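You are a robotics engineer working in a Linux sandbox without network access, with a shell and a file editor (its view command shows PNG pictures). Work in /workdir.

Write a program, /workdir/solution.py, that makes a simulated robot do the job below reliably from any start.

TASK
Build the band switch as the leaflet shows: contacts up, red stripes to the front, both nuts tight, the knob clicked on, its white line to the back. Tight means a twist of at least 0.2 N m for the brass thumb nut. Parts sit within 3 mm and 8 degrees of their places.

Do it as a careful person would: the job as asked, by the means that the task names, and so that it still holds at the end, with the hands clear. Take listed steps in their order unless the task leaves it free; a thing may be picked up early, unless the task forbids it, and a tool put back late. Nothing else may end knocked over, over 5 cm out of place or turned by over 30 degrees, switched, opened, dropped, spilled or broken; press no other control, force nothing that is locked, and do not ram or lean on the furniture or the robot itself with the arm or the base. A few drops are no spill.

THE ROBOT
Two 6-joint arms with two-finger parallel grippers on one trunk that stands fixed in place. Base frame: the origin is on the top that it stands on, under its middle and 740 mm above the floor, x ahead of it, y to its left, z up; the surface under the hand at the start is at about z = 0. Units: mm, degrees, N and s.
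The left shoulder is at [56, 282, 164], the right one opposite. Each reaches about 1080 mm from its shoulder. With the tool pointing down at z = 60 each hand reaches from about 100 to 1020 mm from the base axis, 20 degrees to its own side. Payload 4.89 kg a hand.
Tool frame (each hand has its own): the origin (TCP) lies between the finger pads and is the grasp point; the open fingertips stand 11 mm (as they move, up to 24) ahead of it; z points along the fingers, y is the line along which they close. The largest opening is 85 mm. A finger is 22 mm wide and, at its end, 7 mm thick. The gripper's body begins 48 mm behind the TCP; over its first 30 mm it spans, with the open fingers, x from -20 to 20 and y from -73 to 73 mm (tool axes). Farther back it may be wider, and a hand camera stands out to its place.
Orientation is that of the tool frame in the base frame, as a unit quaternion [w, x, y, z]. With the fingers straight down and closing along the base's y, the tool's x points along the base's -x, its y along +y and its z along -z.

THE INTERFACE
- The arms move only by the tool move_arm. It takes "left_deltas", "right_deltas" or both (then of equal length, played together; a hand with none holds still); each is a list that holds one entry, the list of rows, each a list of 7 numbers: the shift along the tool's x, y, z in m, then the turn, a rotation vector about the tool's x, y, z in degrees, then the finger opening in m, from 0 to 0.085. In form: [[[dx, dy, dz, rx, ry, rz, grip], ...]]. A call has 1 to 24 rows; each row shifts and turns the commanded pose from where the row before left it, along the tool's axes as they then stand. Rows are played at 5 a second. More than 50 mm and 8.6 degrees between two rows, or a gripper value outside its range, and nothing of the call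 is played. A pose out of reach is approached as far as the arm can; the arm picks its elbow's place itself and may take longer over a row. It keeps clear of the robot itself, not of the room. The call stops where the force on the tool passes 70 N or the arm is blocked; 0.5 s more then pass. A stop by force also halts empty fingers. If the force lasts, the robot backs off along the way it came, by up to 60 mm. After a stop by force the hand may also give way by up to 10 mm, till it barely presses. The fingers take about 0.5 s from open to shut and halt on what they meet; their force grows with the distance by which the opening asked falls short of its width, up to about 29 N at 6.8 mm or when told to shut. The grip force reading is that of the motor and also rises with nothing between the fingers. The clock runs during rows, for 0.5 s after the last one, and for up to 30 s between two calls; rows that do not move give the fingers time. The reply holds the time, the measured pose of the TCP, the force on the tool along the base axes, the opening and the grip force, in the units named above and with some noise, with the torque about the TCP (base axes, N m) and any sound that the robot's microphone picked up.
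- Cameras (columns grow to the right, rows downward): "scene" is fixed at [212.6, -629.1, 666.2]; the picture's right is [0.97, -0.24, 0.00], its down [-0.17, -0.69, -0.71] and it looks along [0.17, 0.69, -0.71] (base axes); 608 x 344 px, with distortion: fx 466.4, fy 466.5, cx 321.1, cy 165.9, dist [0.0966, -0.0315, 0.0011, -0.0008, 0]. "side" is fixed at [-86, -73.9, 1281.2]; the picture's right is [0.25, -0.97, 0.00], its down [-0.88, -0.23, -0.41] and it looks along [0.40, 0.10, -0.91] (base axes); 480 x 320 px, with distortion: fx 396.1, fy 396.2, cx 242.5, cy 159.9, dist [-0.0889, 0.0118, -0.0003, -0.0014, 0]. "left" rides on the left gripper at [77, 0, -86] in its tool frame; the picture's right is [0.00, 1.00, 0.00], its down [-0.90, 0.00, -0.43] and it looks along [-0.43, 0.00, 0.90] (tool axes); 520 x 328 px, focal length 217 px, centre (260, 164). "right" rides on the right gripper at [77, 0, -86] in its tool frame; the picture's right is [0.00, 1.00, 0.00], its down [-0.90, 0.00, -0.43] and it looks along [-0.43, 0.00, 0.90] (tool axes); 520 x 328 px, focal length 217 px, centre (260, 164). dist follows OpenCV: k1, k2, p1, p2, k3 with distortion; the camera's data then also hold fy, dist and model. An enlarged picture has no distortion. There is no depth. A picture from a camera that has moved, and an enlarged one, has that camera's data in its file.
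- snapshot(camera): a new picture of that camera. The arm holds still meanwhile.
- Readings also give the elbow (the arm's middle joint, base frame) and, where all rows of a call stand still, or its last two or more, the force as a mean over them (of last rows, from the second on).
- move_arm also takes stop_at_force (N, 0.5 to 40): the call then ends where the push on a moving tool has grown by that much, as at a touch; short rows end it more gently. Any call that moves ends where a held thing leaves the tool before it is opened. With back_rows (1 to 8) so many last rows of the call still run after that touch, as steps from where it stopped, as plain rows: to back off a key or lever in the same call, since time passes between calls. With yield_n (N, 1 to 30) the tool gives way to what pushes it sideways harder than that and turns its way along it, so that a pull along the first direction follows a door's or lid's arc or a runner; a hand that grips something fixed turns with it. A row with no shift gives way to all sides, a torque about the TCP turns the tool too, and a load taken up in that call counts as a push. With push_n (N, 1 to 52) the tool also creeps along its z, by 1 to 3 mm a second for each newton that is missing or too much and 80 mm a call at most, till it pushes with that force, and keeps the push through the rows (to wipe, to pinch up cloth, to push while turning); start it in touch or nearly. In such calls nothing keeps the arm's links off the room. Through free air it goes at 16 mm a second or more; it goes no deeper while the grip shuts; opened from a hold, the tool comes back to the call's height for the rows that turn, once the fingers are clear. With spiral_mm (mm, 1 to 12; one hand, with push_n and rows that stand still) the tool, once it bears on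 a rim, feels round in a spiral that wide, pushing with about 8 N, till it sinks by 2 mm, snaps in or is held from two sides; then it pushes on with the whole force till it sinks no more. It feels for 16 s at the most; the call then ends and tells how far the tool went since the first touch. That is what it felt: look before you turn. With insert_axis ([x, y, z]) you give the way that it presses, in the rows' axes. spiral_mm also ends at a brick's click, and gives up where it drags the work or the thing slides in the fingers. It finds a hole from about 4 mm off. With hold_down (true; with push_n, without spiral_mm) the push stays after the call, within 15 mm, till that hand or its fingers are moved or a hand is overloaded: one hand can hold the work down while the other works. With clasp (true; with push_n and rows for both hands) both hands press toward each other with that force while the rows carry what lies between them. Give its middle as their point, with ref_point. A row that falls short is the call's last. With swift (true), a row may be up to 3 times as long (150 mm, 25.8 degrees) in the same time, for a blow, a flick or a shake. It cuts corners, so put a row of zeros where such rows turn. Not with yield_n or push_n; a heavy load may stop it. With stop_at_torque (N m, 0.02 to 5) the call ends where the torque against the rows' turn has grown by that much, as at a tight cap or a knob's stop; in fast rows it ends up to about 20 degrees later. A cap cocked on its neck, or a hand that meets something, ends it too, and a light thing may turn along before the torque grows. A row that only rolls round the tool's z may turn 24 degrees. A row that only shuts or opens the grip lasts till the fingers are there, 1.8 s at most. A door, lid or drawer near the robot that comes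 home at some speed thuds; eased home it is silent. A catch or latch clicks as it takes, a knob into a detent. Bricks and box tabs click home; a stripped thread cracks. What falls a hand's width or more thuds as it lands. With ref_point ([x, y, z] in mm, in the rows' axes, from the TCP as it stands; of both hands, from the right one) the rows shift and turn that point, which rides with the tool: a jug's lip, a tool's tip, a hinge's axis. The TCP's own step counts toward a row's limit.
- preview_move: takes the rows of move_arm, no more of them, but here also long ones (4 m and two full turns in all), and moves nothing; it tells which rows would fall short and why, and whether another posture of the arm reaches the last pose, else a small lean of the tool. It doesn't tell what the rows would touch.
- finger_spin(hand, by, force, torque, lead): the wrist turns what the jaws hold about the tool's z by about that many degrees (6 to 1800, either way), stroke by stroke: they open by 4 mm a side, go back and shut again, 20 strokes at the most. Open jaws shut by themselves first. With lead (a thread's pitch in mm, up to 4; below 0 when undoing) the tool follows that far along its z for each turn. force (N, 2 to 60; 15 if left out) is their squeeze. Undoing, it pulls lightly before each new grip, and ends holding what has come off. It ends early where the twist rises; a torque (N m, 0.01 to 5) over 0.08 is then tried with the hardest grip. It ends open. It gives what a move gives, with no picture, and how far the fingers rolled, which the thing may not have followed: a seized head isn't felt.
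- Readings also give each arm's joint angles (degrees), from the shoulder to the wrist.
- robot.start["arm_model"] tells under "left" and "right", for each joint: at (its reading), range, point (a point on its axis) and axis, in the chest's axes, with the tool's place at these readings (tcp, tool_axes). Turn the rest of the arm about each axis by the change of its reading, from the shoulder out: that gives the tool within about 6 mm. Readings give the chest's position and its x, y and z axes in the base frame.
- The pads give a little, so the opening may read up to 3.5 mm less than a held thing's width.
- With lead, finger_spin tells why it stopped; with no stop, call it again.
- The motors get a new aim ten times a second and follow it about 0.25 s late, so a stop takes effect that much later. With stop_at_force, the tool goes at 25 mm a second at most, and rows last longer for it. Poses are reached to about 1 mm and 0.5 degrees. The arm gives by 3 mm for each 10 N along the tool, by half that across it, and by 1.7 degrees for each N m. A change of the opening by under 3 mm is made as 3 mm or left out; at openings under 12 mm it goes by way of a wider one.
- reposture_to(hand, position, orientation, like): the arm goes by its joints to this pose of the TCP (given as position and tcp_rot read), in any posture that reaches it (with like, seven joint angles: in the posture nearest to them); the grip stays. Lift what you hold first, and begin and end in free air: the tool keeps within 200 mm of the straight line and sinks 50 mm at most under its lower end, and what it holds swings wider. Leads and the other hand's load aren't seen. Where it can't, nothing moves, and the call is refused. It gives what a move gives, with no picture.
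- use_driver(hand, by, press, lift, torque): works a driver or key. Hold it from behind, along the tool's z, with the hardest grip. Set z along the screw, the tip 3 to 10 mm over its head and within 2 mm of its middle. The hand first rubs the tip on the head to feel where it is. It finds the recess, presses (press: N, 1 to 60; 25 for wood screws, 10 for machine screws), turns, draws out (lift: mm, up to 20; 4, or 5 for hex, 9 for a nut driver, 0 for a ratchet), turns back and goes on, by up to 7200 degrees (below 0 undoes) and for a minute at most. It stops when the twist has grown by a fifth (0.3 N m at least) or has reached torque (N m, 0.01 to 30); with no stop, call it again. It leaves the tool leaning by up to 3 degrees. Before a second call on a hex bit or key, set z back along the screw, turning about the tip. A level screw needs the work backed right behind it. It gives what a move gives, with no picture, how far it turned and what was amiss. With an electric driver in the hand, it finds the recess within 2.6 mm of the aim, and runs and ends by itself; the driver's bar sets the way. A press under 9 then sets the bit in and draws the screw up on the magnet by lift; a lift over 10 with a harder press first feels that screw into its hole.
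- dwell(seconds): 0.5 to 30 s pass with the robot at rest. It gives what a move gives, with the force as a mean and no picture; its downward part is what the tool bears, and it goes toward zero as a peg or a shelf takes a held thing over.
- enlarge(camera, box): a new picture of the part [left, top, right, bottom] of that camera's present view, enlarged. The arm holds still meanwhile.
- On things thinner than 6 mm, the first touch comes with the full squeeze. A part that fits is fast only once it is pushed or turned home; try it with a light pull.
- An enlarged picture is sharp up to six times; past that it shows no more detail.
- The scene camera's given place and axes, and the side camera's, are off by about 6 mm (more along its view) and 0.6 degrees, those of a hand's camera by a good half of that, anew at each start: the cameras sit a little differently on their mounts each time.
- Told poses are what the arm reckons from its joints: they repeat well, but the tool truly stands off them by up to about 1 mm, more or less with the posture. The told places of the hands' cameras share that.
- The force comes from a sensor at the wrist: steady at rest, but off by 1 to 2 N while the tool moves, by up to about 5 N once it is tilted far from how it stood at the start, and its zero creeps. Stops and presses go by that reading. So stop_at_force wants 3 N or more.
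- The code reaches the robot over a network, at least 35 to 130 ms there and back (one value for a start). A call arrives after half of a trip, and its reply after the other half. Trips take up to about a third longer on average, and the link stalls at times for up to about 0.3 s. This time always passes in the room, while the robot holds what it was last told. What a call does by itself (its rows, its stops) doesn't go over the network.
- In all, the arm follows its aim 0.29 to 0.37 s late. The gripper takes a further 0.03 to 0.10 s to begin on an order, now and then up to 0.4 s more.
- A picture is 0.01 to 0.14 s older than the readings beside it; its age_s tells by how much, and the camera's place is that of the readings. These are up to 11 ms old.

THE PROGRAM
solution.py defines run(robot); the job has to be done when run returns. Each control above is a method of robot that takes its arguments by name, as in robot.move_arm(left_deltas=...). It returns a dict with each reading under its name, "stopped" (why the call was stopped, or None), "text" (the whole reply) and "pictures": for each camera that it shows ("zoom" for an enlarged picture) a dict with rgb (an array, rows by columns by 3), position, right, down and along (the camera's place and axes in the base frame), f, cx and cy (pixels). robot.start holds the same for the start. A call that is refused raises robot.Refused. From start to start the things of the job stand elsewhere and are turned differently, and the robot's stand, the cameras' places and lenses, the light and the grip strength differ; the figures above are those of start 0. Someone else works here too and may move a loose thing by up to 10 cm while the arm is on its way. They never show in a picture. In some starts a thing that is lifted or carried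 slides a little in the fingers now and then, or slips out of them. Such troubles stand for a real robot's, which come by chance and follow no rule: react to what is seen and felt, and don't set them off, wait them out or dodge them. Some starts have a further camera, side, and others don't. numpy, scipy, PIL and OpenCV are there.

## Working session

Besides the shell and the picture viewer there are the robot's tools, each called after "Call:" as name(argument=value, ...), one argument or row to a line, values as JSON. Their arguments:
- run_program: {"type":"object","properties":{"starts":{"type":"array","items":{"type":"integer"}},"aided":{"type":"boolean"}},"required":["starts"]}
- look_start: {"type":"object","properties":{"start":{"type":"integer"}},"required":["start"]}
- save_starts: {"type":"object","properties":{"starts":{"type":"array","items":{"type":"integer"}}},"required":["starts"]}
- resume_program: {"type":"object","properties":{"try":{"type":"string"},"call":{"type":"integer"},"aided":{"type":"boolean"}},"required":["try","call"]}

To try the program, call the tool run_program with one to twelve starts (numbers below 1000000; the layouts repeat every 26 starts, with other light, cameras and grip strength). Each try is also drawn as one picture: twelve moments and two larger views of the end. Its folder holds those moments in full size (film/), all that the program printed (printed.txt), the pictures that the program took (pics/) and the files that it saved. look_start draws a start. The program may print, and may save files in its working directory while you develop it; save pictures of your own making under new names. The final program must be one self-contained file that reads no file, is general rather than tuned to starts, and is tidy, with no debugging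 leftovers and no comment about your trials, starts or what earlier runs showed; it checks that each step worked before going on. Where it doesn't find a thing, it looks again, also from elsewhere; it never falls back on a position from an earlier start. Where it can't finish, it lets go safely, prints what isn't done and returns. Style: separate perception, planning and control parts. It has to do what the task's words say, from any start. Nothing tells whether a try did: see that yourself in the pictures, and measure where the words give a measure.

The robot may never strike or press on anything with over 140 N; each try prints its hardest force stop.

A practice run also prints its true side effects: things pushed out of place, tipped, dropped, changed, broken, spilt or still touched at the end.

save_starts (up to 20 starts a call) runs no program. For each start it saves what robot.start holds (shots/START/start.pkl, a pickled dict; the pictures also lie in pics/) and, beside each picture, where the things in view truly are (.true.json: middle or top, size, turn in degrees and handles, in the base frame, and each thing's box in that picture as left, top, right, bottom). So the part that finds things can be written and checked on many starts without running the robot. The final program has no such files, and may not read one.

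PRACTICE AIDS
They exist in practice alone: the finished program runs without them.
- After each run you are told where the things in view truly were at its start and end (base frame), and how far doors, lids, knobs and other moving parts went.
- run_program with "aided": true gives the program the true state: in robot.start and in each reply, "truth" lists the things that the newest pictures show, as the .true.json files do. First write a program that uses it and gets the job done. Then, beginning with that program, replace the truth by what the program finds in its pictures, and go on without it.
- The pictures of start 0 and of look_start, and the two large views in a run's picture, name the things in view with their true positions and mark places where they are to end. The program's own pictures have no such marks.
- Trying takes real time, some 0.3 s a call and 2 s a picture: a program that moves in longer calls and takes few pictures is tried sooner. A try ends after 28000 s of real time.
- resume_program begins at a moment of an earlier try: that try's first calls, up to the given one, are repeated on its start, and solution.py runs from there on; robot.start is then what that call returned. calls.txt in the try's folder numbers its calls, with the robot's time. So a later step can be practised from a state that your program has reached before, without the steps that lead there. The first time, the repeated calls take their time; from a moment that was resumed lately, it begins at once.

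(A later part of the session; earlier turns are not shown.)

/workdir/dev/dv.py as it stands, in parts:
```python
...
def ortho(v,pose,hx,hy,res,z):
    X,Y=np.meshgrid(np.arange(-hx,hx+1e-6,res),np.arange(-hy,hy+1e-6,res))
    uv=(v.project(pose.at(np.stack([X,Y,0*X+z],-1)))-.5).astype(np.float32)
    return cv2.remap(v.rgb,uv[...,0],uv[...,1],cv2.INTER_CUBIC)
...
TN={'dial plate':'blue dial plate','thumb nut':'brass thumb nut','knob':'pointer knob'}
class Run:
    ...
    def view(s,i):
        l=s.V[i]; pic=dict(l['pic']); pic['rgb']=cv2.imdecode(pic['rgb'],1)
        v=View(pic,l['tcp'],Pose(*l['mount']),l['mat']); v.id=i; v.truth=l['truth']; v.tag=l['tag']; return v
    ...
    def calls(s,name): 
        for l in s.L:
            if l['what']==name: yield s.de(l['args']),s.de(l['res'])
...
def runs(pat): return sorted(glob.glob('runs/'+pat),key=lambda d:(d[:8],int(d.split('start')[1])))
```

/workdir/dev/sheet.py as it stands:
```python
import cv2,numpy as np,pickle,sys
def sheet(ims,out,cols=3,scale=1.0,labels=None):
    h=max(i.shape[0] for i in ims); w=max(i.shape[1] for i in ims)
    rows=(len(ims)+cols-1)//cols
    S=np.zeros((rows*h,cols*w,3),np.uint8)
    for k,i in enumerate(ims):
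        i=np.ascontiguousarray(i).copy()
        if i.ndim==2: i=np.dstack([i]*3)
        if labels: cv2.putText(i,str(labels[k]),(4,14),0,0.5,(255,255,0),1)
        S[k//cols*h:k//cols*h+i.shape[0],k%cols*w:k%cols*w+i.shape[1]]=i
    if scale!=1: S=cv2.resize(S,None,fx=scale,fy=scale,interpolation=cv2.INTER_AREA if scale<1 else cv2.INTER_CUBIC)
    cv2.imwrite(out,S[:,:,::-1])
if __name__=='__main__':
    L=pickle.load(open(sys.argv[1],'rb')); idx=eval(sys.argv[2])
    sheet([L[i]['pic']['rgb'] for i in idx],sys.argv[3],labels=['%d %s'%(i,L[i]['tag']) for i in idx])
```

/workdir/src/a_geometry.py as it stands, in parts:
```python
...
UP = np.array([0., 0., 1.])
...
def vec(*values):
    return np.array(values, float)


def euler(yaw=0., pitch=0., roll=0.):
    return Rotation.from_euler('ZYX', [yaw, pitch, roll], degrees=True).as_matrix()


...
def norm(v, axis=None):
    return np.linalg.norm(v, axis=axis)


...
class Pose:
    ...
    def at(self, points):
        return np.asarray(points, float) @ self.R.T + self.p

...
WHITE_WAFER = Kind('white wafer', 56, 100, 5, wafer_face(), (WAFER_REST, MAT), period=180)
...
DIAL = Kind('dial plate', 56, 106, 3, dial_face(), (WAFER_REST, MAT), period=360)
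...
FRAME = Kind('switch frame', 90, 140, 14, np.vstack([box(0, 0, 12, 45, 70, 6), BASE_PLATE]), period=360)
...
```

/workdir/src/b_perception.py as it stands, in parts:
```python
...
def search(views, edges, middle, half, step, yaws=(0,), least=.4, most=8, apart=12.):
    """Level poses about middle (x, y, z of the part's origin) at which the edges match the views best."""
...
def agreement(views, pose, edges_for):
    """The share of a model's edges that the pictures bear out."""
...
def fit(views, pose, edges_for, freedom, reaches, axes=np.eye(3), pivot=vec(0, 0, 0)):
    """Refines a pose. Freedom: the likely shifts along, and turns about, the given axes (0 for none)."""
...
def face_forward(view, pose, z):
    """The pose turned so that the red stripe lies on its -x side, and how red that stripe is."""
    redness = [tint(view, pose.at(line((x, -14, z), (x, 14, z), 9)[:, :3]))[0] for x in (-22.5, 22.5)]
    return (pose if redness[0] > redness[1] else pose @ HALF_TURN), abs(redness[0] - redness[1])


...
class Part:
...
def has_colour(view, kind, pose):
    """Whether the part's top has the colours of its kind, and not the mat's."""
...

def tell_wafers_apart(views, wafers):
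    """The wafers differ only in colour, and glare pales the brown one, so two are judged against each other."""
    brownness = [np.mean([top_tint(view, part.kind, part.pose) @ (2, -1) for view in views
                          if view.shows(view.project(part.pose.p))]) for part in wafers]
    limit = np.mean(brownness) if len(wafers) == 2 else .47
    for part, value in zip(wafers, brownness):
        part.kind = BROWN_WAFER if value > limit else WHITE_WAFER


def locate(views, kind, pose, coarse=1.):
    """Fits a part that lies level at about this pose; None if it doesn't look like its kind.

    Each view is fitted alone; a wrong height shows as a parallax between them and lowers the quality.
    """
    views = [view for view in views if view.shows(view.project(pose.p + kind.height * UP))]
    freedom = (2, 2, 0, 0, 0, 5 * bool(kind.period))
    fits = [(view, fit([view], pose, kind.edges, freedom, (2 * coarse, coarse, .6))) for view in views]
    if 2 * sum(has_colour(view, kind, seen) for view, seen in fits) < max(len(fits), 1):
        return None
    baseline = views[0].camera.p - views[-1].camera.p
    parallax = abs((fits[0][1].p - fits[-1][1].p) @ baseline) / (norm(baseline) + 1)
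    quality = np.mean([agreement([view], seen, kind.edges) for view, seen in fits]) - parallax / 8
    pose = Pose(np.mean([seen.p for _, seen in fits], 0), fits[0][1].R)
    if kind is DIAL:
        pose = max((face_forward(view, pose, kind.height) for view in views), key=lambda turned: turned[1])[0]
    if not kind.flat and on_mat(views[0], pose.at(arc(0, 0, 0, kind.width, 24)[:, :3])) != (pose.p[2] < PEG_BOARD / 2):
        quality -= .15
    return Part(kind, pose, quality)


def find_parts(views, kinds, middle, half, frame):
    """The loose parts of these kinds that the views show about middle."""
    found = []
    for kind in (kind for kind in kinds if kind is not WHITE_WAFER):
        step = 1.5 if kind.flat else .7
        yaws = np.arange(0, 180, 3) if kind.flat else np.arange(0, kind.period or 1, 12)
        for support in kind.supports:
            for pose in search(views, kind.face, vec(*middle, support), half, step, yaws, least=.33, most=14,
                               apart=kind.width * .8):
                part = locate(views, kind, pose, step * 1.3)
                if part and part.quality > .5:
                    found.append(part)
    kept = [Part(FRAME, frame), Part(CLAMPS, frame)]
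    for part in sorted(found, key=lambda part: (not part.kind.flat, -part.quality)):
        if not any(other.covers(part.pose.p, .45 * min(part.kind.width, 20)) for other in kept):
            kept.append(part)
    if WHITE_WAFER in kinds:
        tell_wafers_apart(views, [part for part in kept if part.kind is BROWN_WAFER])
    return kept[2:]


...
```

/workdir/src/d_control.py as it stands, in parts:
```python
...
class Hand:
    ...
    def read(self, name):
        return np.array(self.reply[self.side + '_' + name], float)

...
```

Call:
run_program(
  starts=[100,101,102,103,104,105,106,107,108,109,110,111],
  aided=true,
)

```text
start 100: the program ran to its end; ended at 151 s after 122 calls; force stops 0; side effects: none; picture: runs/033_start100/film.png
truly, at the start (base frame, mm): white wafer middle [306.0, 308.0, 21.0], turned -87.0 degrees; brown wafer middle [218.0, 304.0, 21.0], turned -87.0 degrees; blue dial plate middle [393.0, 312.0, 20.0], turned -87.0 degrees; long white spacer middle [443.0, -94.0, 18.0], turned -92.0 degrees; short brass spacer middle [441.0, -144.0, 15.0], turned -92.0 degrees; long white spacer middle [440.0, -194.0, 18.0], turned -92.0 degrees; long white spacer middle [388.0, -92.0, 18.0], turned -92.0 degrees; short brass spacer middle [386.0, -142.0, 15.0], turned -92.0 degrees; long white spacer middle [385.0, -192.0, 18.0], turned -92.0 degrees; brass thumb nut middle [387.0, 24.0, 7.0], turned -80.0 degrees; brass thumb nut middle [198.0, -140.0, 7.0], turned -100.0 degrees; pointer knob middle [204.0, -83.0, 11.0], turned -81.0 degrees; leaflet middle [629.0, 50.0, 133.0], turned -90.0 degrees; switch part carton middle [670.0, 520.0, 35.0], turned -85.0 degrees; peg board middle [414.0, -143.0,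 9.0], turned -92.0 degrees; wafer rest middle [306.0, 308.0, 9.0], turned -87.0 degrees
truly, at the end (base frame, mm): white wafer middle [303.0, 238.0, 12.0], turned -88.0 degrees; brown wafer middle [218.0, 301.0, 21.0], turned -87.0 degrees; blue dial plate middle [383.0, 280.0, 18.0], turned -88.0 degrees; long white spacer middle [443.0, -94.0, 18.0], turned -92.0 degrees; short brass spacer middle [441.0, -144.0, 15.0], turned -92.0 degrees; long white spacer middle [440.0, -194.0, 18.0], turned -92.0 degrees; long white spacer middle [388.0, -92.0, 18.0], turned -92.0 degrees; short brass spacer middle [386.0, -142.0, 15.0], turned -92.0 degrees; long white spacer middle [385.0, -192.0, 18.0], turned -92.0 degrees; brass thumb nut middle [387.0, 24.0, 7.0], turned -80.0 degrees; brass thumb nut middle [198.0, -140.0, 7.0], turned -100.0 degrees; pointer knob middle [204.0, -83.0, 11.0], turned -81.0 degrees; peg board middle [414.0, -143.0, 9.0], turned -92.0 degrees
DROPPED brown wafer 3 of 11
DROPPED dial plate 4 of 11
DROPPED white wafer 5 of 11
The band switch is built.

start 101: the program ran to its end; ended at 147 s after 124 calls; force stops 0; side effects: none; picture: runs/033_start101/film.png
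truly, at the start (base frame, mm): white wafer middle [274.0, 248.0, 21.0], turned -68.0 degrees; brown wafer middle [192.0, 216.0, 21.0], turned -68.0 degrees; blue dial plate middle [356.0, 281.0, 20.0], turned -68.0 degrees; long white spacer middle [430.0, -138.0, 18.0], turned -72.0 degrees; short brass spacer middle [446.0, -185.0, 15.0], turned -72.0 degrees; long white spacer middle [461.0, -232.0, 18.0], turned -72.0 degrees; long white spacer middle [378.0, -155.0, 18.0], turned -72.0 degrees; short brass spacer middle [393.0, -202.0, 15.0], turned -72.0 degrees; long white spacer middle [409.0, -250.0, 18.0], turned -72.0 degrees; brass thumb nut middle [218.0, 36.0, 7.0], turned -79.0 degrees; brass thumb nut middle [210.0, -36.0, 7.0], turned -57.0 degrees; pointer knob middle [232.0, -154.0, 11.0], turned -97.0 degrees; leaflet middle [626.0, 40.0, 133.0], turned -90.0 degrees; peg board middle [419.0, -194.0, 9.0], turned -72.0 degrees; wafer rest middle [274.0, 248.0, 9.0], turned -68.0 degrees; switch frame middle [300.0, 50.0, 55.0], turned -90.0 degrees
truly, at the end (base frame, mm): white wafer middle [274.0, 246.0, 21.0], turned -68.0 degrees; brown wafer middle [194.0, 214.0, 21.0], turned -69.0 degrees; blue dial plate middle [357.0, 280.0, 20.0], turned -68.0 degrees; long white spacer middle [430.0, -138.0, 18.0], turned -72.0 degrees; short brass spacer middle [446.0, -185.0, 15.0], turned -72.0 degrees; long white spacer middle [461.0, -232.0, 18.0], turned -72.0 degrees; long white spacer middle [378.0, -155.0, 18.0], turned -72.0 degrees; short brass spacer middle [393.0, -202.0, 15.0], turned -72.0 degrees; long white spacer middle [409.0, -250.0, 18.0], turned -72.0 degrees; brass thumb nut middle [218.0, 36.0, 7.0], turned -79.0 degrees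; brass thumb nut middle [210.0, -36.0, 7.0], turned -57.0 degrees; pointer knob middle [232.0, -154.0, 11.0], turned -97.0 degrees; peg board middle [419.0, -194.0, 9.0], turned -72.0 degrees
DROPPED dial plate 3 of 10
DROPPED white wafer 3 of 10
DROPPED brown wafer 3 of 9
The band switch is built.

start 102: the program ran to its end; ended at 153 s after 124 calls; force stops 0; side effects: none; picture: runs/033_start102/film.png
truly, at the start (base frame, mm): white wafer middle [292.0, 269.0, 21.0], turned -111.0 degrees; brown wafer middle [210.0, 301.0, 21.0], turned -111.0 degrees; blue dial plate middle [374.0, 237.0, 20.0], turned -111.0 degrees; long white spacer middle [434.0, -108.0, 18.0], turned -93.0 degrees; short brass spacer middle [431.0, -158.0, 15.0], turned -93.0 degrees; long white spacer middle [429.0, -208.0, 18.0], turned -93.0 degrees; long white spacer middle [379.0, -106.0, 18.0], turned -93.0 degrees; short brass spacer middle [377.0, -156.0, 15.0], turned -93.0 degrees; long white spacer middle [374.0, -206.0, 18.0], turned -93.0 degrees; brass thumb nut middle [240.0, -129.0, 7.0], turned -65.0 degrees; brass thumb nut middle [181.0, -97.0, 7.0], turned -118.0 degrees; pointer knob middle [242.0, -242.0, 11.0], turned -92.0 degrees; leaflet middle [625.0, 38.0, 133.0], turned -91.0 degrees; peg board middle [404.0, -157.0, 9.0], turned -93.0 degrees; wafer rest middle [292.0, 269.0, 9.0], turned -111.0 degrees; switch frame middle [300.0, 50.0, 55.0], turned -90.0 degrees
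truly, at the end (base frame, mm): white wafer middle [293.0, 187.0, 6.0], turned -107.0 degrees; brown wafer middle [236.0, 224.0, 13.0], turned -100.0 degrees; blue dial plate middle [363.0, 209.0, 18.0], turned -111.0 degrees; long white spacer middle [434.0, -108.0, 18.0], turned -93.0 degrees; short brass spacer middle [431.0, -158.0, 15.0], turned -93.0 degrees; long white spacer middle [429.0, -208.0, 18.0], turned -93.0 degrees; long white spacer middle [379.0, -106.0, 18.0], turned -93.0 degrees; short brass spacer middle [377.0, -156.0, 15.0], turned -93.0 degrees; long white spacer middle [374.0, -206.0, 18.0], turned -93.0 degrees; brass thumb nut middle [240.0, -129.0, 7.0], turned -65.0 degrees; brass thumb nut middle [181.0, -97.0, 7.0], turned -118.0 degrees; pointer knob middle [242.0, -242.0, 11.0], turned -92.0 degrees; peg board middle [404.0, -157.0, 9.0], turned -93.0 degrees
DROPPED brown wafer 5 of 11
DROPPED dial plate 2 of 9
DROPPED white wafer 4 of 10
The band switch is built.

start 103: the program ran to its end; ended at 146 s after 122 calls; force stops 0; side effects: none; picture: runs/033_start103/film.png
truly, at the start (base frame, mm): white wafer middle [322.0, 297.0, 21.0], turned -77.0 degrees; brown wafer middle [236.0, 277.0, 21.0], turned -77.0 degrees; blue dial plate middle [407.0, 317.0, 20.0], turned -77.0 degrees; long white spacer middle [462.0, -166.0, 18.0], turned -112.0 degrees; short brass spacer middle [443.0, -212.0, 15.0], turned -112.0 degrees; long white spacer middle [425.0, -258.0, 18.0], turned -112.0 degrees; long white spacer middle [411.0, -145.0, 18.0], turned -112.0 degrees; short brass spacer middle [393.0, -191.0, 15.0], turned -112.0 degrees; long white spacer middle [374.0, -238.0, 18.0], turned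 -112.0 degrees; brass thumb nut middle [266.0, -89.0, 7.0], turned -54.0 degrees; brass thumb nut middle [240.0, -138.0, 7.0], turned -90.0 degrees; pointer knob middle [296.0, -196.0, 11.0], turned -56.0 degrees; leaflet middle [627.0, 74.0, 133.0], turned -90.0 degrees; peg board middle [418.0, -202.0, 9.0], turned -112.0 degrees; switch frame middle [300.0, 50.0, 55.0], turned -90.0 degrees; wafer rest middle [322.0, 297.0, 9.0], turned -77.0 degrees
truly, at the end (base frame, mm): white wafer middle [316.0, 233.0, 13.0], turned -81.0 degrees; brown wafer middle [162.0, 121.0, 3.0], turned -79.0 degrees; blue dial plate middle [336.0, 111.0, 15.0], turned -69.0 degrees; long white spacer middle [462.0, -166.0, 18.0], turned -112.0 degrees; short brass spacer middle [443.0, -212.0, 15.0], turned -112.0 degrees; long white spacer middle [425.0, -258.0, 18.0], turned -112.0 degrees; long white spacer middle [411.0, -145.0, 18.0], turned -112.0 degrees; short brass spacer middle [393.0, -191.0, 15.0], turned -112.0 degrees; long white spacer middle [374.0, -238.0, 18.0], turned -112.0 degrees; brass thumb nut middle [266.0, -89.0, 7.0], turned -54.0 degrees; brass thumb nut middle [240.0, -138.0, 7.0], turned -90.0 degrees; pointer knob middle [296.0, -196.0, 11.0], turned -56.0 degrees; peg board middle [418.0, -202.0, 9.0], turned -112.0 degrees
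DROPPED white wafer 5 of 11
DROPPED brown wafer 8 of 10
DROPPED dial plate 10 of 12
The band switch is built.

start 104: the program ran to its end; ended at 148 s after 124 calls; force stops 0; side effects: none; picture: runs/033_start104/film.png
truly, at the start (base frame, mm): white wafer middle [337.0, 236.0, 21.0], turned -72.0 degrees; brown wafer middle [253.0, 209.0, 21.0], turned -72.0 degrees; blue dial plate middle [421.0, 262.0, 20.0], turned -72.0 degrees; long white spacer middle [428.0, -124.0, 18.0], turned -74.0 degrees; short brass spacer middle [441.0, -172.0, 15.0], turned -74.0 degrees; long white spacer middle [454.0, -220.0, 18.0], turned -74.0 degrees; long white spacer middle [375.0, -139.0, 18.0], turned -74.0 degrees; short brass spacer middle [388.0, -187.0, 15.0], turned -74.0 degrees; long white spacer middle [401.0, -235.0, 18.0], turned -74.0 degrees; brass thumb nut middle [408.0, -52.0, 7.0], turned -73.0 degrees; brass thumb nut middle [220.0, -93.0, 7.0], turned -88.0 degrees; pointer knob middle [222.0, -163.0, 11.0], turned -104.0 degrees; peg board middle [414.0, -180.0, 9.0], turned -74.0 degrees; leaflet middle [634.0, 50.0, 133.0], turned -90.0 degrees; wafer rest middle [337.0, 236.0, 9.0], turned -72.0 degrees; switch frame middle [300.0, 50.0, 55.0], turned -90.0 degrees
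truly, at the end (base frame, mm): white wafer middle [335.0, 212.0, 21.0], turned -75.0 degrees; brown wafer middle [156.0, 81.0, 3.0], turned -105.0 degrees; blue dial plate middle [420.0, 260.0, 20.0], turned -73.0 degrees; long white spacer middle [428.0, -124.0, 18.0], turned -74.0 degrees; short brass spacer middle [441.0, -172.0, 15.0], turned -74.0 degrees; long white spacer middle [454.0, -220.0, 18.0], turned -74.0 degrees; long white spacer middle [375.0, -139.0, 18.0], turned -74.0 degrees; short brass spacer middle [388.0, -187.0, 15.0], turned -74.0 degrees; long white spacer middle [401.0, -235.0, 18.0], turned -74.0 degrees; brass thumb nut middle [408.0, -52.0, 7.0], turned -73.0 degrees; brass thumb nut middle [220.0, -93.0, 7.0], turned -88.0 degrees; pointer knob middle [222.0, -163.0, 11.0], turned -104.0 degrees; peg board middle [414.0, -180.0, 9.0], turned -74.0 degrees
DROPPED dial plate 3 of 11
DROPPED white wafer 2 of 9
DROPPED brown wafer 8 of 9
The band switch is built.

start 105: the program ran to its end; ended at 143 s after 113 calls; force stops 0; side effects: none; picture: runs/033_start105/film.png
truly, at the start (base frame, mm): white wafer middle [255.0, 213.0, 21.0], turned -70.0 degrees; brown wafer middle [172.0, 183.0, 21.0], turned -70.0 degrees; blue dial plate middle [338.0, 244.0, 20.0], turned -70.0 degrees; long white spacer middle [460.0, -125.0, 18.0], turned -104.0 degrees; short brass spacer middle [448.0, -173.0, 15.0], turned -104.0 degrees; long white spacer middle [437.0, -222.0, 18.0], turned -104.0 degrees; long white spacer middle [407.0, -112.0, 18.0], turned -104.0 degrees; short brass spacer middle [395.0, -160.0, 15.0], turned -104.0 degrees; long white spacer middle [383.0, -209.0, 18.0], turned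 -104.0 degrees; brass thumb nut middle [287.0, -99.0, 7.0], turned -108.0 degrees; brass thumb nut middle [179.0, -119.0, 7.0], turned -94.0 degrees; pointer knob middle [314.0, -180.0, 11.0], turned -94.0 degrees; leaflet middle [634.0, 50.0, 133.0], turned -90.0 degrees; switch part carton middle [670.0, 520.0, 35.0], turned -85.0 degrees; peg board middle [422.0, -167.0, 9.0], turned -104.0 degrees; switch frame middle [300.0, 50.0, 55.0], turned -90.0 degrees
truly, at the end (base frame, mm): white wafer middle [257.0, 209.0, 21.0], turned -71.0 degrees; brown wafer middle [193.0, 98.0, 3.0], turned -121.0 degrees; blue dial plate middle [337.0, 235.0, 20.0], turned -71.0 degrees; long white spacer middle [460.0, -125.0, 18.0], turned -104.0 degrees; short brass spacer middle [448.0, -173.0, 15.0], turned -104.0 degrees; long white spacer middle [437.0, -222.0, 18.0], turned -104.0 degrees; long white spacer middle [407.0, -112.0, 18.0], turned -104.0 degrees; short brass spacer middle [395.0, -160.0, 15.0], turned -104.0 degrees; long white spacer middle [383.0, -209.0, 18.0], turned -104.0 degrees; brass thumb nut middle [287.0, -99.0, 7.0], turned -108.0 degrees; brass thumb nut middle [179.0, -119.0, 7.0], turned -94.0 degrees; pointer knob middle [314.0, -180.0, 11.0], turned -94.0 degrees; peg board middle [422.0, -167.0, 9.0], turned -104.0 degrees
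DROPPED dial plate 3 of 9
DROPPED white wafer 3 of 9
DROPPED brown wafer 7 of 9
the left hand did not arrive (stopped in row 2 (left hand): the held thing left the tool; the commanded pose is now the measured one)
The band switch is built.

start 106: the program ran to its end; ended at 148 s after 111 calls; force stops 0; side effects: none; picture: runs/033_start106/film.png
truly, at the start (base frame, mm): white wafer middle [330.0, 276.0, 21.0], turned -104.0 degrees; brown wafer middle [244.0, 296.0, 21.0], turned -104.0 degrees; blue dial plate middle [416.0, 255.0, 20.0], turned -104.0 degrees; long white spacer middle [445.0, -58.0, 18.0], turned -73.0 degrees; short brass spacer middle [460.0, -106.0, 15.0], turned -73.0 degrees; long white spacer middle [475.0, -154.0, 18.0], turned -73.0 degrees; long white spacer middle [392.0, -75.0, 18.0], turned -73.0 degrees; short brass spacer middle [407.0, -122.0, 15.0], turned -73.0 degrees; long white spacer middle [422.0, -170.0, 18.0], turned -73.0 degrees; brass thumb nut middle [275.0, -70.0, 7.0], turned -94.0 degrees; brass thumb nut middle [212.0, -166.0, 7.0], turned -96.0 degrees; pointer knob middle [292.0, -220.0, 11.0], turned -78.0 degrees; switch part carton middle [670.0, 520.0, 35.0], turned -85.0 degrees; leaflet middle [634.0, 50.0, 133.0], turned -90.0 degrees; peg board middle [434.0, -114.0, 9.0], turned -73.0 degrees; wafer rest middle [330.0, 276.0, 9.0], turned -104.0 degrees
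truly, at the end (base frame, mm): white wafer middle [378.0, 98.0, 11.0], turned -73.0 degrees; brown wafer middle [246.0, 293.0, 21.0], turned -105.0 degrees; blue dial plate middle [345.0, 149.0, 10.0], turned -66.0 degrees; long white spacer middle [445.0, -58.0, 18.0], turned -73.0 degrees; short brass spacer middle [460.0, -106.0, 15.0], turned -73.0 degrees; long white spacer middle [475.0, -154.0, 18.0], turned -73.0 degrees; long white spacer middle [392.0, -75.0, 18.0], turned -73.0 degrees; short brass spacer middle [407.0, -122.0, 15.0], turned -73.0 degrees; long white spacer middle [422.0, -170.0, 18.0], turned -73.0 degrees; brass thumb nut middle [275.0, -70.0, 7.0], turned -94.0 degrees; brass thumb nut middle [212.0, -166.0, 7.0], turned -96.0 degrees; pointer knob middle [292.0, -220.0, 11.0], turned -78.0 degrees; peg board middle [434.0, -114.0, 9.0], turned -73.0 degrees
DROPPED dial plate 6 of 10
DROPPED white wafer 9 of 10
the left hand did not arrive (stopped in row 2 (left hand): the held thing left the tool; the commanded pose is now the measured one)
DROPPED brown wafer 3 of 11
The band switch is built.

start 107: the program ran to its end; ended at 142 s after 112 calls; force stops 0; side effects: none; picture: runs/033_start107/film.png
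truly, at the start (base frame, mm): white wafer middle [260.0, 225.0, 21.0], turned -109.0 degrees; brown wafer middle [177.0, 254.0, 21.0], turned -109.0 degrees; blue dial plate middle [344.0, 196.0, 20.0], turned -109.0 degrees; long white spacer middle [437.0, -88.0, 18.0], turned -88.0 degrees; short brass spacer middle [438.0, -138.0, 15.0], turned -88.0 degrees; long white spacer middle [440.0, -188.0, 18.0], turned -88.0 degrees; long white spacer middle [382.0, -90.0, 18.0], turned -88.0 degrees; short brass spacer middle [383.0, -140.0, 15.0], turned -88.0 degrees; long white spacer middle [385.0, -190.0, 18.0], turned -88.0 degrees; brass thumb nut middle [205.0, -6.0, 7.0], turned -54.0 degrees; brass thumb nut middle [252.0, -154.0, 7.0], turned -105.0 degrees; pointer knob middle [319.0, -244.0, 11.0], turned -111.0 degrees; leaflet middle [623.0, 3.0, 133.0], turned -90.0 degrees; peg board middle [411.0, -139.0, 9.0], turned -88.0 degrees; switch part carton middle [670.0, 520.0, 35.0], turned -85.0 degrees; wafer rest middle [260.0, 225.0, 9.0], turned -109.0 degrees
truly, at the end (base frame, mm): white wafer middle [178.0, 71.0, 5.0], turned -72.0 degrees; brown wafer middle [190.0, 161.0, 6.0], turned -111.0 degrees; blue dial plate middle [368.0, 61.0, 9.0], turned -114.0 degrees; long white spacer middle [437.0, -88.0, 18.0], turned -88.0 degrees; short brass spacer middle [438.0, -138.0, 15.0], turned -88.0 degrees; long white spacer middle [440.0, -188.0, 18.0], turned -88.0 degrees; long white spacer middle [382.0, -90.0, 18.0], turned -88.0 degrees; short brass spacer middle [383.0, -140.0, 15.0], turned -88.0 degrees; long white spacer middle [385.0, -190.0, 18.0], turned -88.0 degrees; brass thumb nut middle [205.0, -6.0, 7.0], turned -54.0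 degrees; brass thumb nut middle [252.0, -154.0, 7.0], turned -105.0 degrees; pointer knob middle [319.0, -244.0, 11.0], turned -111.0 degrees; peg board middle [411.0, -139.0, 9.0], turned -88.0 degrees
DROPPED brown wafer 6 of 10
DROPPED white wafer 8 of 9
DROPPED dial plate 7 of 8
the left hand did not arrive (stopped in row 2 (left hand): the held thing left the tool; the commanded pose is now the measured one)
The band switch is built.

start 108: the program ran to its end; ended at 145 s after 112 calls; force stops 0; side effects: none; picture: runs/033_start108/film.png
truly, at the start (base frame, mm): white wafer middle [283.0, 285.0, 21.0], turned -97.0 degrees; brown wafer middle [196.0, 295.0, 21.0], turned -97.0 degrees; blue dial plate middle [371.0, 275.0, 20.0], turned -97.0 degrees; long white spacer middle [429.0, -149.0, 18.0], turned -81.0 degrees; short brass spacer middle [438.0, -198.0, 15.0], turned -81.0 degrees; long white spacer middle [446.0, -248.0, 18.0], turned -81.0 degrees; long white spacer middle [375.0, -158.0, 18.0], turned -81.0 degrees; short brass spacer middle [383.0, -207.0, 15.0], turned -81.0 degrees; long white spacer middle [391.0, -257.0, 18.0], turned -81.0 degrees; brass thumb nut middle [218.0, -65.0, 7.0], turned -113.0 degrees; brass thumb nut middle [421.0, -87.0, 7.0], turned -123.0 degrees; pointer knob middle [279.0, -187.0, 11.0], turned -81.0 degrees; leaflet middle [623.0, 8.0, 133.0], turned -90.0 degrees; wafer rest middle [283.0, 285.0, 9.0], turned -97.0 degrees; peg board middle [410.0, -203.0, 9.0], turned -81.0 degrees; switch frame middle [300.0, 50.0, 55.0], turned -90.0 degrees
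truly, at the end (base frame, mm): white wafer middle [283.0, 277.0, 21.0], turned -97.0 degrees; brown wafer middle [229.0, 212.0, 6.0], turned -95.0 degrees; blue dial plate middle [356.0, 111.0, 11.0], turned -76.0 degrees; long white spacer middle [429.0, -149.0, 18.0], turned -81.0 degrees; short brass spacer middle [438.0, -198.0, 15.0], turned -81.0 degrees; long white spacer middle [446.0, -248.0, 18.0], turned -81.0 degrees; long white spacer middle [375.0, -158.0, 18.0], turned -81.0 degrees; short brass spacer middle [383.0, -207.0, 15.0], turned -81.0 degrees; long white spacer middle [391.0, -257.0, 18.0], turned -81.0 degrees; brass thumb nut middle [218.0, -65.0, 7.0], turned -113.0 degrees; brass thumb nut middle [421.0, -87.0, 7.0], turned -123.0 degrees; pointer knob middle [279.0, -187.0, 11.0], turned -81.0 degrees; peg board middle [410.0, -203.0, 9.0], turned -81.0 degrees
DROPPED white wafer 3 of 10
DROPPED brown wafer 5 of 11
DROPPED dial plate 8 of 10
the left hand did not arrive (stopped in row 2 (left hand): the held thing left the tool; the commanded pose is now the measured one)
The band switch is built.

start 109: the program ran to its end; ended at 145 s after 113 calls; force stops 0; side effects: none; picture: runs/033_start109/film.png
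truly, at the start (base frame, mm): white wafer middle [295.0, 273.0, 21.0], turned -80.0 degrees; brown wafer middle [209.0, 257.0, 21.0], turned -80.0 degrees; blue dial plate middle [382.0, 289.0, 20.0], turned -80.0 degrees; long white spacer middle [482.0, -161.0, 18.0], turned -115.0 degrees; short brass spacer middle [460.0, -207.0, 15.0], turned -115.0 degrees; long white spacer middle [439.0, -252.0, 18.0], turned -115.0 degrees; long white spacer middle [432.0, -138.0, 18.0], turned -115.0 degrees; short brass spacer middle [411.0, -183.0, 15.0], turned -115.0 degrees; long white spacer middle [389.0, -228.0, 18.0], turned -115.0 degrees; brass thumb nut middle [214.0, -109.0, 7.0], turned -90.0 degrees; brass thumb nut middle [281.0, -82.0, 7.0], turned -99.0 degrees; pointer knob middle [301.0, -160.0, 11.0], turned -94.0 degrees; leaflet middle [629.0, 41.0, 133.0], turned -89.0 degrees; switch part carton middle [670.0, 520.0, 35.0], turned -85.0 degrees; peg board middle [435.0, -195.0, 9.0], turned -115.0 degrees
truly, at the end (base frame, mm): white wafer middle [298.0, 145.0, 11.0], turned -84.0 degrees; brown wafer middle [229.0, 209.0, 15.0], turned -83.0 degrees; blue dial plate middle [348.0, 87.0, 13.0], turned -105.0 degrees; long white spacer middle [482.0, -161.0, 18.0], turned -115.0 degrees; short brass spacer middle [460.0, -207.0, 15.0], turned -115.0 degrees; long white spacer middle [439.0, -252.0, 18.0], turned -115.0 degrees; long white spacer middle [432.0, -138.0, 18.0], turned -115.0 degrees; short brass spacer middle [411.0, -183.0, 15.0], turned -115.0 degrees; long white spacer middle [389.0, -228.0, 18.0], turned -115.0 degrees; brass thumb nut middle [214.0, -109.0, 7.0], turned -90.0 degrees; brass thumb nut middle [281.0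, -82.0, 7.0], turned -99.0 degrees; pointer knob middle [301.0, -160.0, 11.0], turned -94.0 degrees; peg board middle [435.0, -195.0, 9.0], turned -115.0 degrees
DROPPED white wafer 6 of 10
DROPPED dial plate 9 of 11
the left hand did not arrive (stopped in row 2 (left hand): the held thing left the tool; the commanded pose is now the measured one)
DROPPED brown wafer 4 of 10
The band switch is built.

start 110: the program ran to its end; ended at 144 s after 125 calls; force stops 0; side effects: none; picture: runs/033_start110/film.png
truly, at the start (base frame, mm): white wafer middle [309.0, 304.0, 21.0], turned -123.0 degrees; brown wafer middle [235.0, 351.0, 21.0], turned -123.0 degrees; blue dial plate middle [383.0, 256.0, 20.0], turned -123.0 degrees; long white spacer middle [457.0, -106.0, 18.0], turned -101.0 degrees; short brass spacer middle [447.0, -155.0, 15.0], turned -101.0 degrees; long white spacer middle [437.0, -204.0, 18.0], turned -101.0 degrees; long white spacer middle [403.0, -95.0, 18.0], turned -101.0 degrees; short brass spacer middle [393.0, -144.0, 15.0], turned -101.0 degrees; long white spacer middle [384.0, -193.0, 18.0], turned -101.0 degrees; brass thumb nut middle [318.0, -85.0, 7.0], turned -96.0 degrees; brass thumb nut middle [233.0, -71.0, 7.0], turned -73.0 degrees; pointer knob middle [248.0, -171.0, 11.0], turned -54.0 degrees; leaflet middle [628.0, 50.0, 133.0], turned -90.0 degrees; peg board middle [420.0, -149.0, 9.0], turned -101.0 degrees; wafer rest middle [309.0, 304.0, 9.0], turned -123.0 degrees; switch frame middle [300.0, 50.0, 55.0], turned -90.0 degrees
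truly, at the end (base frame, mm): white wafer middle [309.0, 303.0, 21.0], turned -123.0 degrees; brown wafer middle [244.0, 301.0, 17.0], turned -117.0 degrees; blue dial plate middle [385.0, 255.0, 20.0], turned -122.0 degrees; long white spacer middle [457.0, -106.0, 18.0], turned -101.0 degrees; short brass spacer middle [447.0, -155.0, 15.0], turned -101.0 degrees; long white spacer middle [437.0, -204.0, 18.0], turned -101.0 degrees; long white spacer middle [403.0, -95.0, 18.0], turned -101.0 degrees; short brass spacer middle [393.0, -144.0, 15.0], turned -101.0 degrees; long white spacer middle [384.0, -193.0, 18.0], turned -101.0 degrees; brass thumb nut middle [318.0, -85.0, 7.0], turned -96.0 degrees; brass thumb nut middle [233.0, -71.0, 7.0], turned -73.0 degrees; pointer knob middle [248.0, -171.0, 11.0], turned -54.0 degrees; peg board middle [420.0, -149.0, 9.0], turned -101.0 degrees
DROPPED brown wafer 4 of 12
DROPPED dial plate 2 of 10
something is in the way of the fingers at the white wafer
The band switch is built.

start 111: the program ran to its end; ended at 153 s after 122 calls; force stops 0; side effects: none; picture: runs/033_start111/film.png
truly, at the start (base frame, mm): white wafer middle [251.0, 261.0, 21.0], turned -104.0 degrees; brown wafer middle [166.0, 283.0, 21.0], turned -104.0 degrees; blue dial plate middle [337.0, 239.0, 20.0], turned -104.0 degrees; long white spacer middle [423.0, -114.0, 18.0], turned -91.0 degrees; short brass spacer middle [422.0, -164.0, 15.0], turned -91.0 degrees; long white spacer middle [421.0, -214.0, 18.0], turned -91.0 degrees; long white spacer middle [368.0, -113.0, 18.0], turned -91.0 degrees; short brass spacer middle [367.0, -163.0, 15.0], turned -91.0 degrees; long white spacer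 middle [367.0, -213.0, 18.0], turned -91.0 degrees; brass thumb nut middle [203.0, -24.0, 7.0], turned -118.0 degrees; brass thumb nut middle [265.0, -106.0, 7.0], turned -120.0 degrees; pointer knob middle [284.0, -169.0, 11.0], turned -98.0 degrees; leaflet middle [624.0, 52.0, 133.0], turned -90.0 degrees; peg board middle [395.0, -163.0, 9.0], turned -91.0 degrees; switch part carton middle [670.0, 520.0, 35.0], turned -85.0 degrees; switch frame middle [300.0, 50.0, 55.0], turned -90.0 degrees
truly, at the end (base frame, mm): white wafer middle [271.0, 175.0, 6.0], turned -99.0 degrees; brown wafer middle [170.0, 274.0, 21.0], turned -105.0 degrees; blue dial plate middle [336.0, 237.0, 20.0], turned -104.0 degrees; long white spacer middle [423.0, -114.0, 18.0], turned -91.0 degrees; short brass spacer middle [422.0, -164.0, 15.0], turned -91.0 degrees; long white spacer middle [421.0, -214.0, 18.0], turned -91.0 degrees; long white spacer middle [368.0, -113.0, 18.0], turned -91.0 degrees; short brass spacer middle [367.0, -163.0, 15.0], turned -91.0 degrees; long white spacer middle [367.0, -213.0, 18.0], turned -91.0 degrees; brass thumb nut middle [203.0, -24.0, 7.0], turned -118.0 degrees; brass thumb nut middle [265.0, -106.0, 7.0], turned -120.0 degrees; pointer knob middle [284.0, -169.0, 11.0], turned -98.0 degrees; peg board middle [395.0, -163.0, 9.0], turned -91.0 degrees
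DROPPED dial plate 3 of 9
DROPPED brown wafer 3 of 11
DROPPED white wafer 5 of 10
The band switch is built.
```

```bash
cd /workdir; cat > dev/t12.py <<'E'
from dv import *
ims=[]
for d in runs(sys.argv[1]):
    R=Run(d); ids=[i for i,l in R.V.items() if l['tag'].startswith('survey')]
    v=R.view(ids[-1])
    print(d,[(t['name'][:5],t['centre'],t['yaw'],t.get('tilt')) for t in v.truth if t['name'] in('white wafer','brown wafer','blue dial plate')])
    im=ortho(v,Pose(vec(290,170,0)),190,190,.9,12)
    cv2.putText(im,d[-3:],(5,20),0,.7,(255,255,0),2); ims.append(im)
while len(ims)%4: ims.append(ims[0]*0)
cv2.imwrite('/tmp/m.png',np.vstack([np.hstack(ims[i:i+4]) for i in range(0,len(ims),4)])[...,::-1])
E
PYTHONPATH=$PYTHONPATH:dev python dev/t12.py '033*'
```

```text
runs/033_start100 [('white', [303.0, 238.0, 12.0], -88.0, 11), ('brown', [218.0, 301.0, 21.0], -87.0, 0), ('blue ', [383.0, 280.0, 18.0], -88.0, 18)]
runs/033_start101 [('white', [274.0, 246.0, 21.0], -68.0, 0), ('brown', [194.0, 214.0, 21.0], -69.0, 0), ('blue ', [357.0, 280.0, 20.0], -68.0, 0)]
runs/033_start102 [('white', [293.0, 187.0, 6.0], -107.0, 4), ('brown', [236.0, 224.0, 13.0], -100.0, 12), ('blue ', [363.0, 209.0, 18.0], -111.0, 18)]
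runs/033_start103 [('white', [316.0, 233.0, 13.0], -81.0, 12), ('brown', [162.0, 121.0, 3.0], -79.0, 0), ('blue ', [336.0, 111.0, 15.0], -69.0, 7)]
runs/033_start104 [('white', [335.0, 212.0, 21.0], -75.0, 0), ('brown', [156.0, 81.0, 3.0], -105.0, 0), ('blue ', [420.0, 260.0, 20.0], -73.0, 0)]
runs/033_start105 [('white', [257.0, 209.0, 21.0], -71.0, 0), ('brown', [172.0, 183.0, 21.0], -70.0, 0), ('blue ', [337.0, 235.0, 20.0], -71.0, 0)]
runs/033_start106 [('white', [378.0, 98.0, 11.0], -73.0, 162), ('brown', [246.0, 293.0, 21.0], -105.0, 0), ('blue ', [345.0, 149.0, 10.0], -66.0, 162)]
runs/033_start107 [('white', [178.0, 71.0, 5.0], -72.0, 4), ('brown', [190.0, 161.0, 6.0], -111.0, 176), ('blue ', [344.0, 196.0, 20.0], -109.0, 0)]
runs/033_start108 [('white', [283.0, 277.0, 21.0], -97.0, 0), ('brown', [229.0, 212.0, 6.0], -95.0, 4), ('blue ', [371.0, 275.0, 20.0], -97.0, 0)]
runs/033_start109 [('white', [298.0, 145.0, 11.0], -84.0, 9), ('brown', [229.0, 209.0, 15.0], -83.0, 14), ('blue ', [348.0, 87.0, 13.0], -105.0, 16)]
runs/033_start110 [('white', [309.0, 304.0, 21.0], -123.0, 0), ('brown', [246.0, 302.0, 18.0], -117.0, 18), ('blue ', [385.0, 255.0, 20.0], -122.0, 0)]
runs/033_start111 [('white', [271.0, 175.0, 6.0], -99.0, 4), ('brown', [170.0, 274.0, 21.0], -105.0, 0), ('blue ', [336.0, 237.0, 20.0], -104.0, 0)]
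```

View /tmp/m.png

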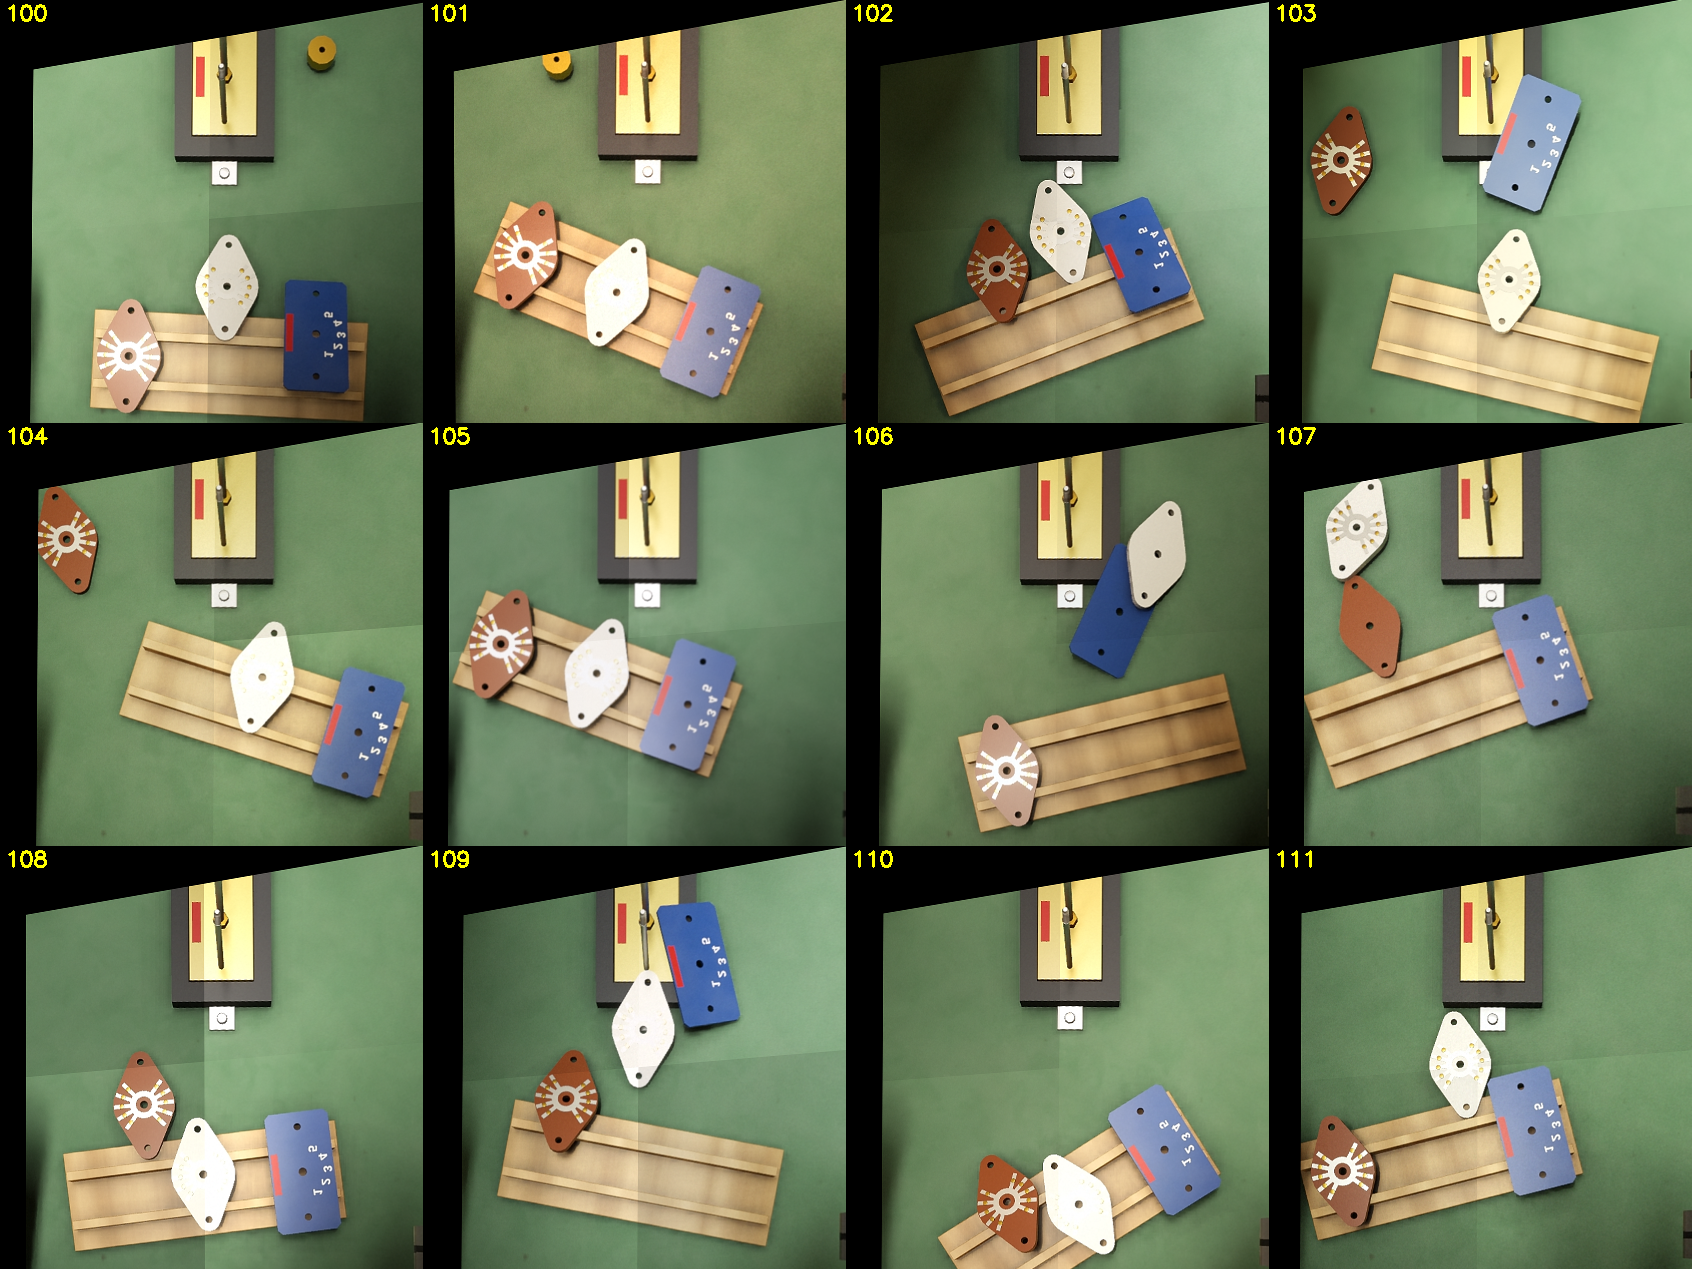

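```bash
cd /workdir; cp -r src src_v1; python - <<'E'
p='src/b_perception.py'
s=open(p).read()

old=s[s.index("def find_parts("):s.index("    kept = [Part(FRAME")]
new='''def locate_leaning(views, kind, pose):
    """Fits a plate that has fallen and leans on something; None if it lies level or doesn't look like its kind."""
    starts = [pose @ Pose(np.zeros(3), euler(0, *lean)) for lean in ((0, 0), (0, 12), (0, -12), (12, 0), (-12, 0))]
    fits = [fit(views, start, kind.edges, (4, 4, 8, 10, 10, 5), (5, 2.5, 1.2, .6), pose.R) for start in starts]
    quality, pose = max(((agreement(views, seen, kind.edges), seen) for seen in fits), key=lambda scored: scored[0])
    level = pose.tilt < 2.5 and min(abs(pose.p[2] - support) for support in kind.supports) < 2.5
    if level or not any(has_colour(view, kind, pose) for view in views):
        return None
    return Part(kind, front_first(views, kind, pose), quality)


def find_parts(views, kinds, middle, half, frame):
    """The loose parts of these kinds that the views show about middle."""
    found = []
    for kind in (kind for kind in kinds if kind is not WHITE_WAFER):
        step = 1.5 if kind.flat else .7
        yaws = np.arange(0, 180, 3) if kind.flat else np.arange(0, kind.period or 1, 12)
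        for support in kind.supports:
            for pose in search(views, kind.face, vec(*middle, support), half, step, yaws, least=.33, most=14,
                               apart=kind.width * .8):
                parts = [locate(views, kind, pose, step * 1.3), kind.flat and locate_leaning(views, kind, pose)]
                found += [part for part in parts if part and part.quality > .5]
'''
s=s.replace(old,new)
old='''    if kind is DIAL:
        pose = max((face_forward(view, pose, kind.height) for view in views), key=lambda turned: turned[1])[0]
    if not kind.flat and on_mat'''
new='''    if not kind.flat and on_mat'''
assert old in s
s=s.replace(old,new)
s=s.replace('''        quality -= .15
    return Part(kind, pose, quality)''','''        quality -= .15
    return Part(kind, front_first(views, kind, pose), quality)''')
s=s.replace('''def tell_wafers_apart(''','''def front_first(views, kind, pose):
    """The dial plate's outline fits either way round; its stripe tells which."""
    if kind is not DIAL:
        return pose
    return max((face_forward(view, pose, kind.height) for view in views), key=lambda turned: turned[1])[0]


def tell_wafers_apart(''')
open(p,'w').write(s)
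E
cat > dev/t13.py <<'E'
from dv import *
from multiprocessing import Pool
def one(d):
    R=Run(d); out=[]
    for a,res in R.calls('find_parts'):
        views,kinds,middle,half,frame=a
        if not any(k.flat for k in kinds) or middle[1]<0: continue
        t0=time.time(); ps=find_parts(views,{k for k in kinds if k.flat},middle,half,frame); dt=time.time()-t0
        ps=list(ps)
        for t in views[-1].truth:
            if t['name'] not in('white wafer','brown wafer','blue dial plate'): continue
            c=np.array(t['centre'])
            if norm(c[:2]-frame.p[:2])<10: continue
            m=[p for p in ps if norm((p.pose.at(p.kind.height/2*UP)-c)[:2])<15]
            key=(t['name'],tuple(c))
            if m:
                p=m[0]; ps.remove(p); e=p.pose.at(p.kind.height/2*UP)-c
                ok=TN.get(p.kind.name,p.kind.name)==t['name'] and norm(e)<2.5 and abs(p.pose.tilt-t['tilt'])<2 and abs((p.pose.yaw-90-t['yaw']+p.kind.period/2)%p.kind.period-p.kind.period/2)<3
                if t['tilt'] or not ok: out.append('%s %s %-11s true %s tilt %d | %s e %s tilt %.1f q %.2f %.1fs'%(d[-3:],'ok ' if ok else 'BAD',t['name'][:11],c,t['tilt'],p.kind.name[:5],e,p.pose.tilt,p.quality,dt))
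            else: out.append('%s MISSING %s %s tilt %d'%(d[-3:],t['name'],c,t['tilt']))
        for p in ps: out.append('%s EXTRA %s %s tilt %.0f q %.2f'%(d[-3:],p.kind.name,p.pose.p,p.pose.tilt,p.quality))
    return out
with Pool(8) as P:
    for o in P.map(one,runs(sys.argv[1])):
        seen=set()
        for l in o:
            if l[:50] not in seen: print(l)
            seen.add(l[:50])
E
nproc; OMP_NUM_THREADS=1 PYTHONPATH=$PYTHONPATH:dev python dev/t13.py '033*'
```

```text
2
100 ok  blue dial p true [383. 281.  18.] tilt 18 | dial  e [-0.88  0.46  0.46] tilt 18.4 q 0.91 23.0s
100 ok  white wafer true [303. 238.  12.] tilt 11 | white e [0.29 0.47 1.08] tilt 12.2 q 0.76 30.0s
100 ok  blue dial p true [383. 280.  18.] tilt 18 | dial  e [-0.82  1.32  1.49] tilt 18.7 q 0.83 30.0s
102 MISSING brown wafer [238. 228.  13.] tilt 13
102 ok  blue dial p true [363. 209.  18.] tilt 18 | dial  e [-0.5   0.25  0.47] tilt 18.4 q 0.99 24.3s
102 ok  white wafer true [293. 187.   6.] tilt 4 | white e [-0.65 -0.22  0.84] tilt 5.5 q 1.00 30.6s
102 ok  brown wafer true [236. 224.  13.] tilt 12 | brown e [ 0.13 -1.02 -0.3 ] tilt 12.5 q 0.94 30.6s
103 ok  white wafer true [316. 233.  13.] tilt 12 | white e [-0.36 -0.69 -0.46] tilt 12.0 q 0.95 26.7s
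103 MISSING blue dial plate [336. 111.  15.] tilt 7
105 BAD white wafer true [255. 213.  21.] tilt 0 | white e [ 0.15 -0.01 -2.08] tilt 4.8 q 0.77 23.4s
106 BAD blue dial p true [331. 144.  10.] tilt 172 | dial  e [0.69 0.03 0.05] tilt 9.0 q 0.99 26.1s
106 BAD white wafer true [378.  98.  11.] tilt 162 | white e [ 1.13 -0.1  -0.64] tilt 15.5 q 0.95 29.7s
106 BAD blue dial p true [345. 149.  10.] tilt 162 | dial  e [-0.44  0.32 -4.08] tilt 13.6 q 0.64 29.7s
107 BAD brown wafer true [190. 161.   6.] tilt 176 | brown e [-0.82 -0.45 -0.95] tilt 3.8 q 0.95 33.2s
107 ok  white wafer true [178.  71.   5.] tilt 4 | white e [-0.97 -0.2  -0.04] tilt 2.8 q 0.98 25.0s
108 ok  brown wafer true [229. 212.   6.] tilt 4 | brown e [-0.1  -0.36  0.22] tilt 5.1 q 0.96 13.9s
109 MISSING white wafer [298. 145.  11.] tilt 9
109 ok  brown wafer true [229. 209.  15.] tilt 14 | brown e [0.28 0.43 0.03] tilt 14.3 q 0.94 9.7s
109 MISSING blue dial plate [348.  87.  13.] tilt 16
110 ok  brown wafer true [246. 302.  18.] tilt 18 | brown e [ 0.11 -1.19  2.17] tilt 19.1 q 0.96 14.6s
111 ok  white wafer true [271. 175.   6.] tilt 4 | white e [0.08 0.01 0.66] tilt 4.6 q 0.98 6.2s
```

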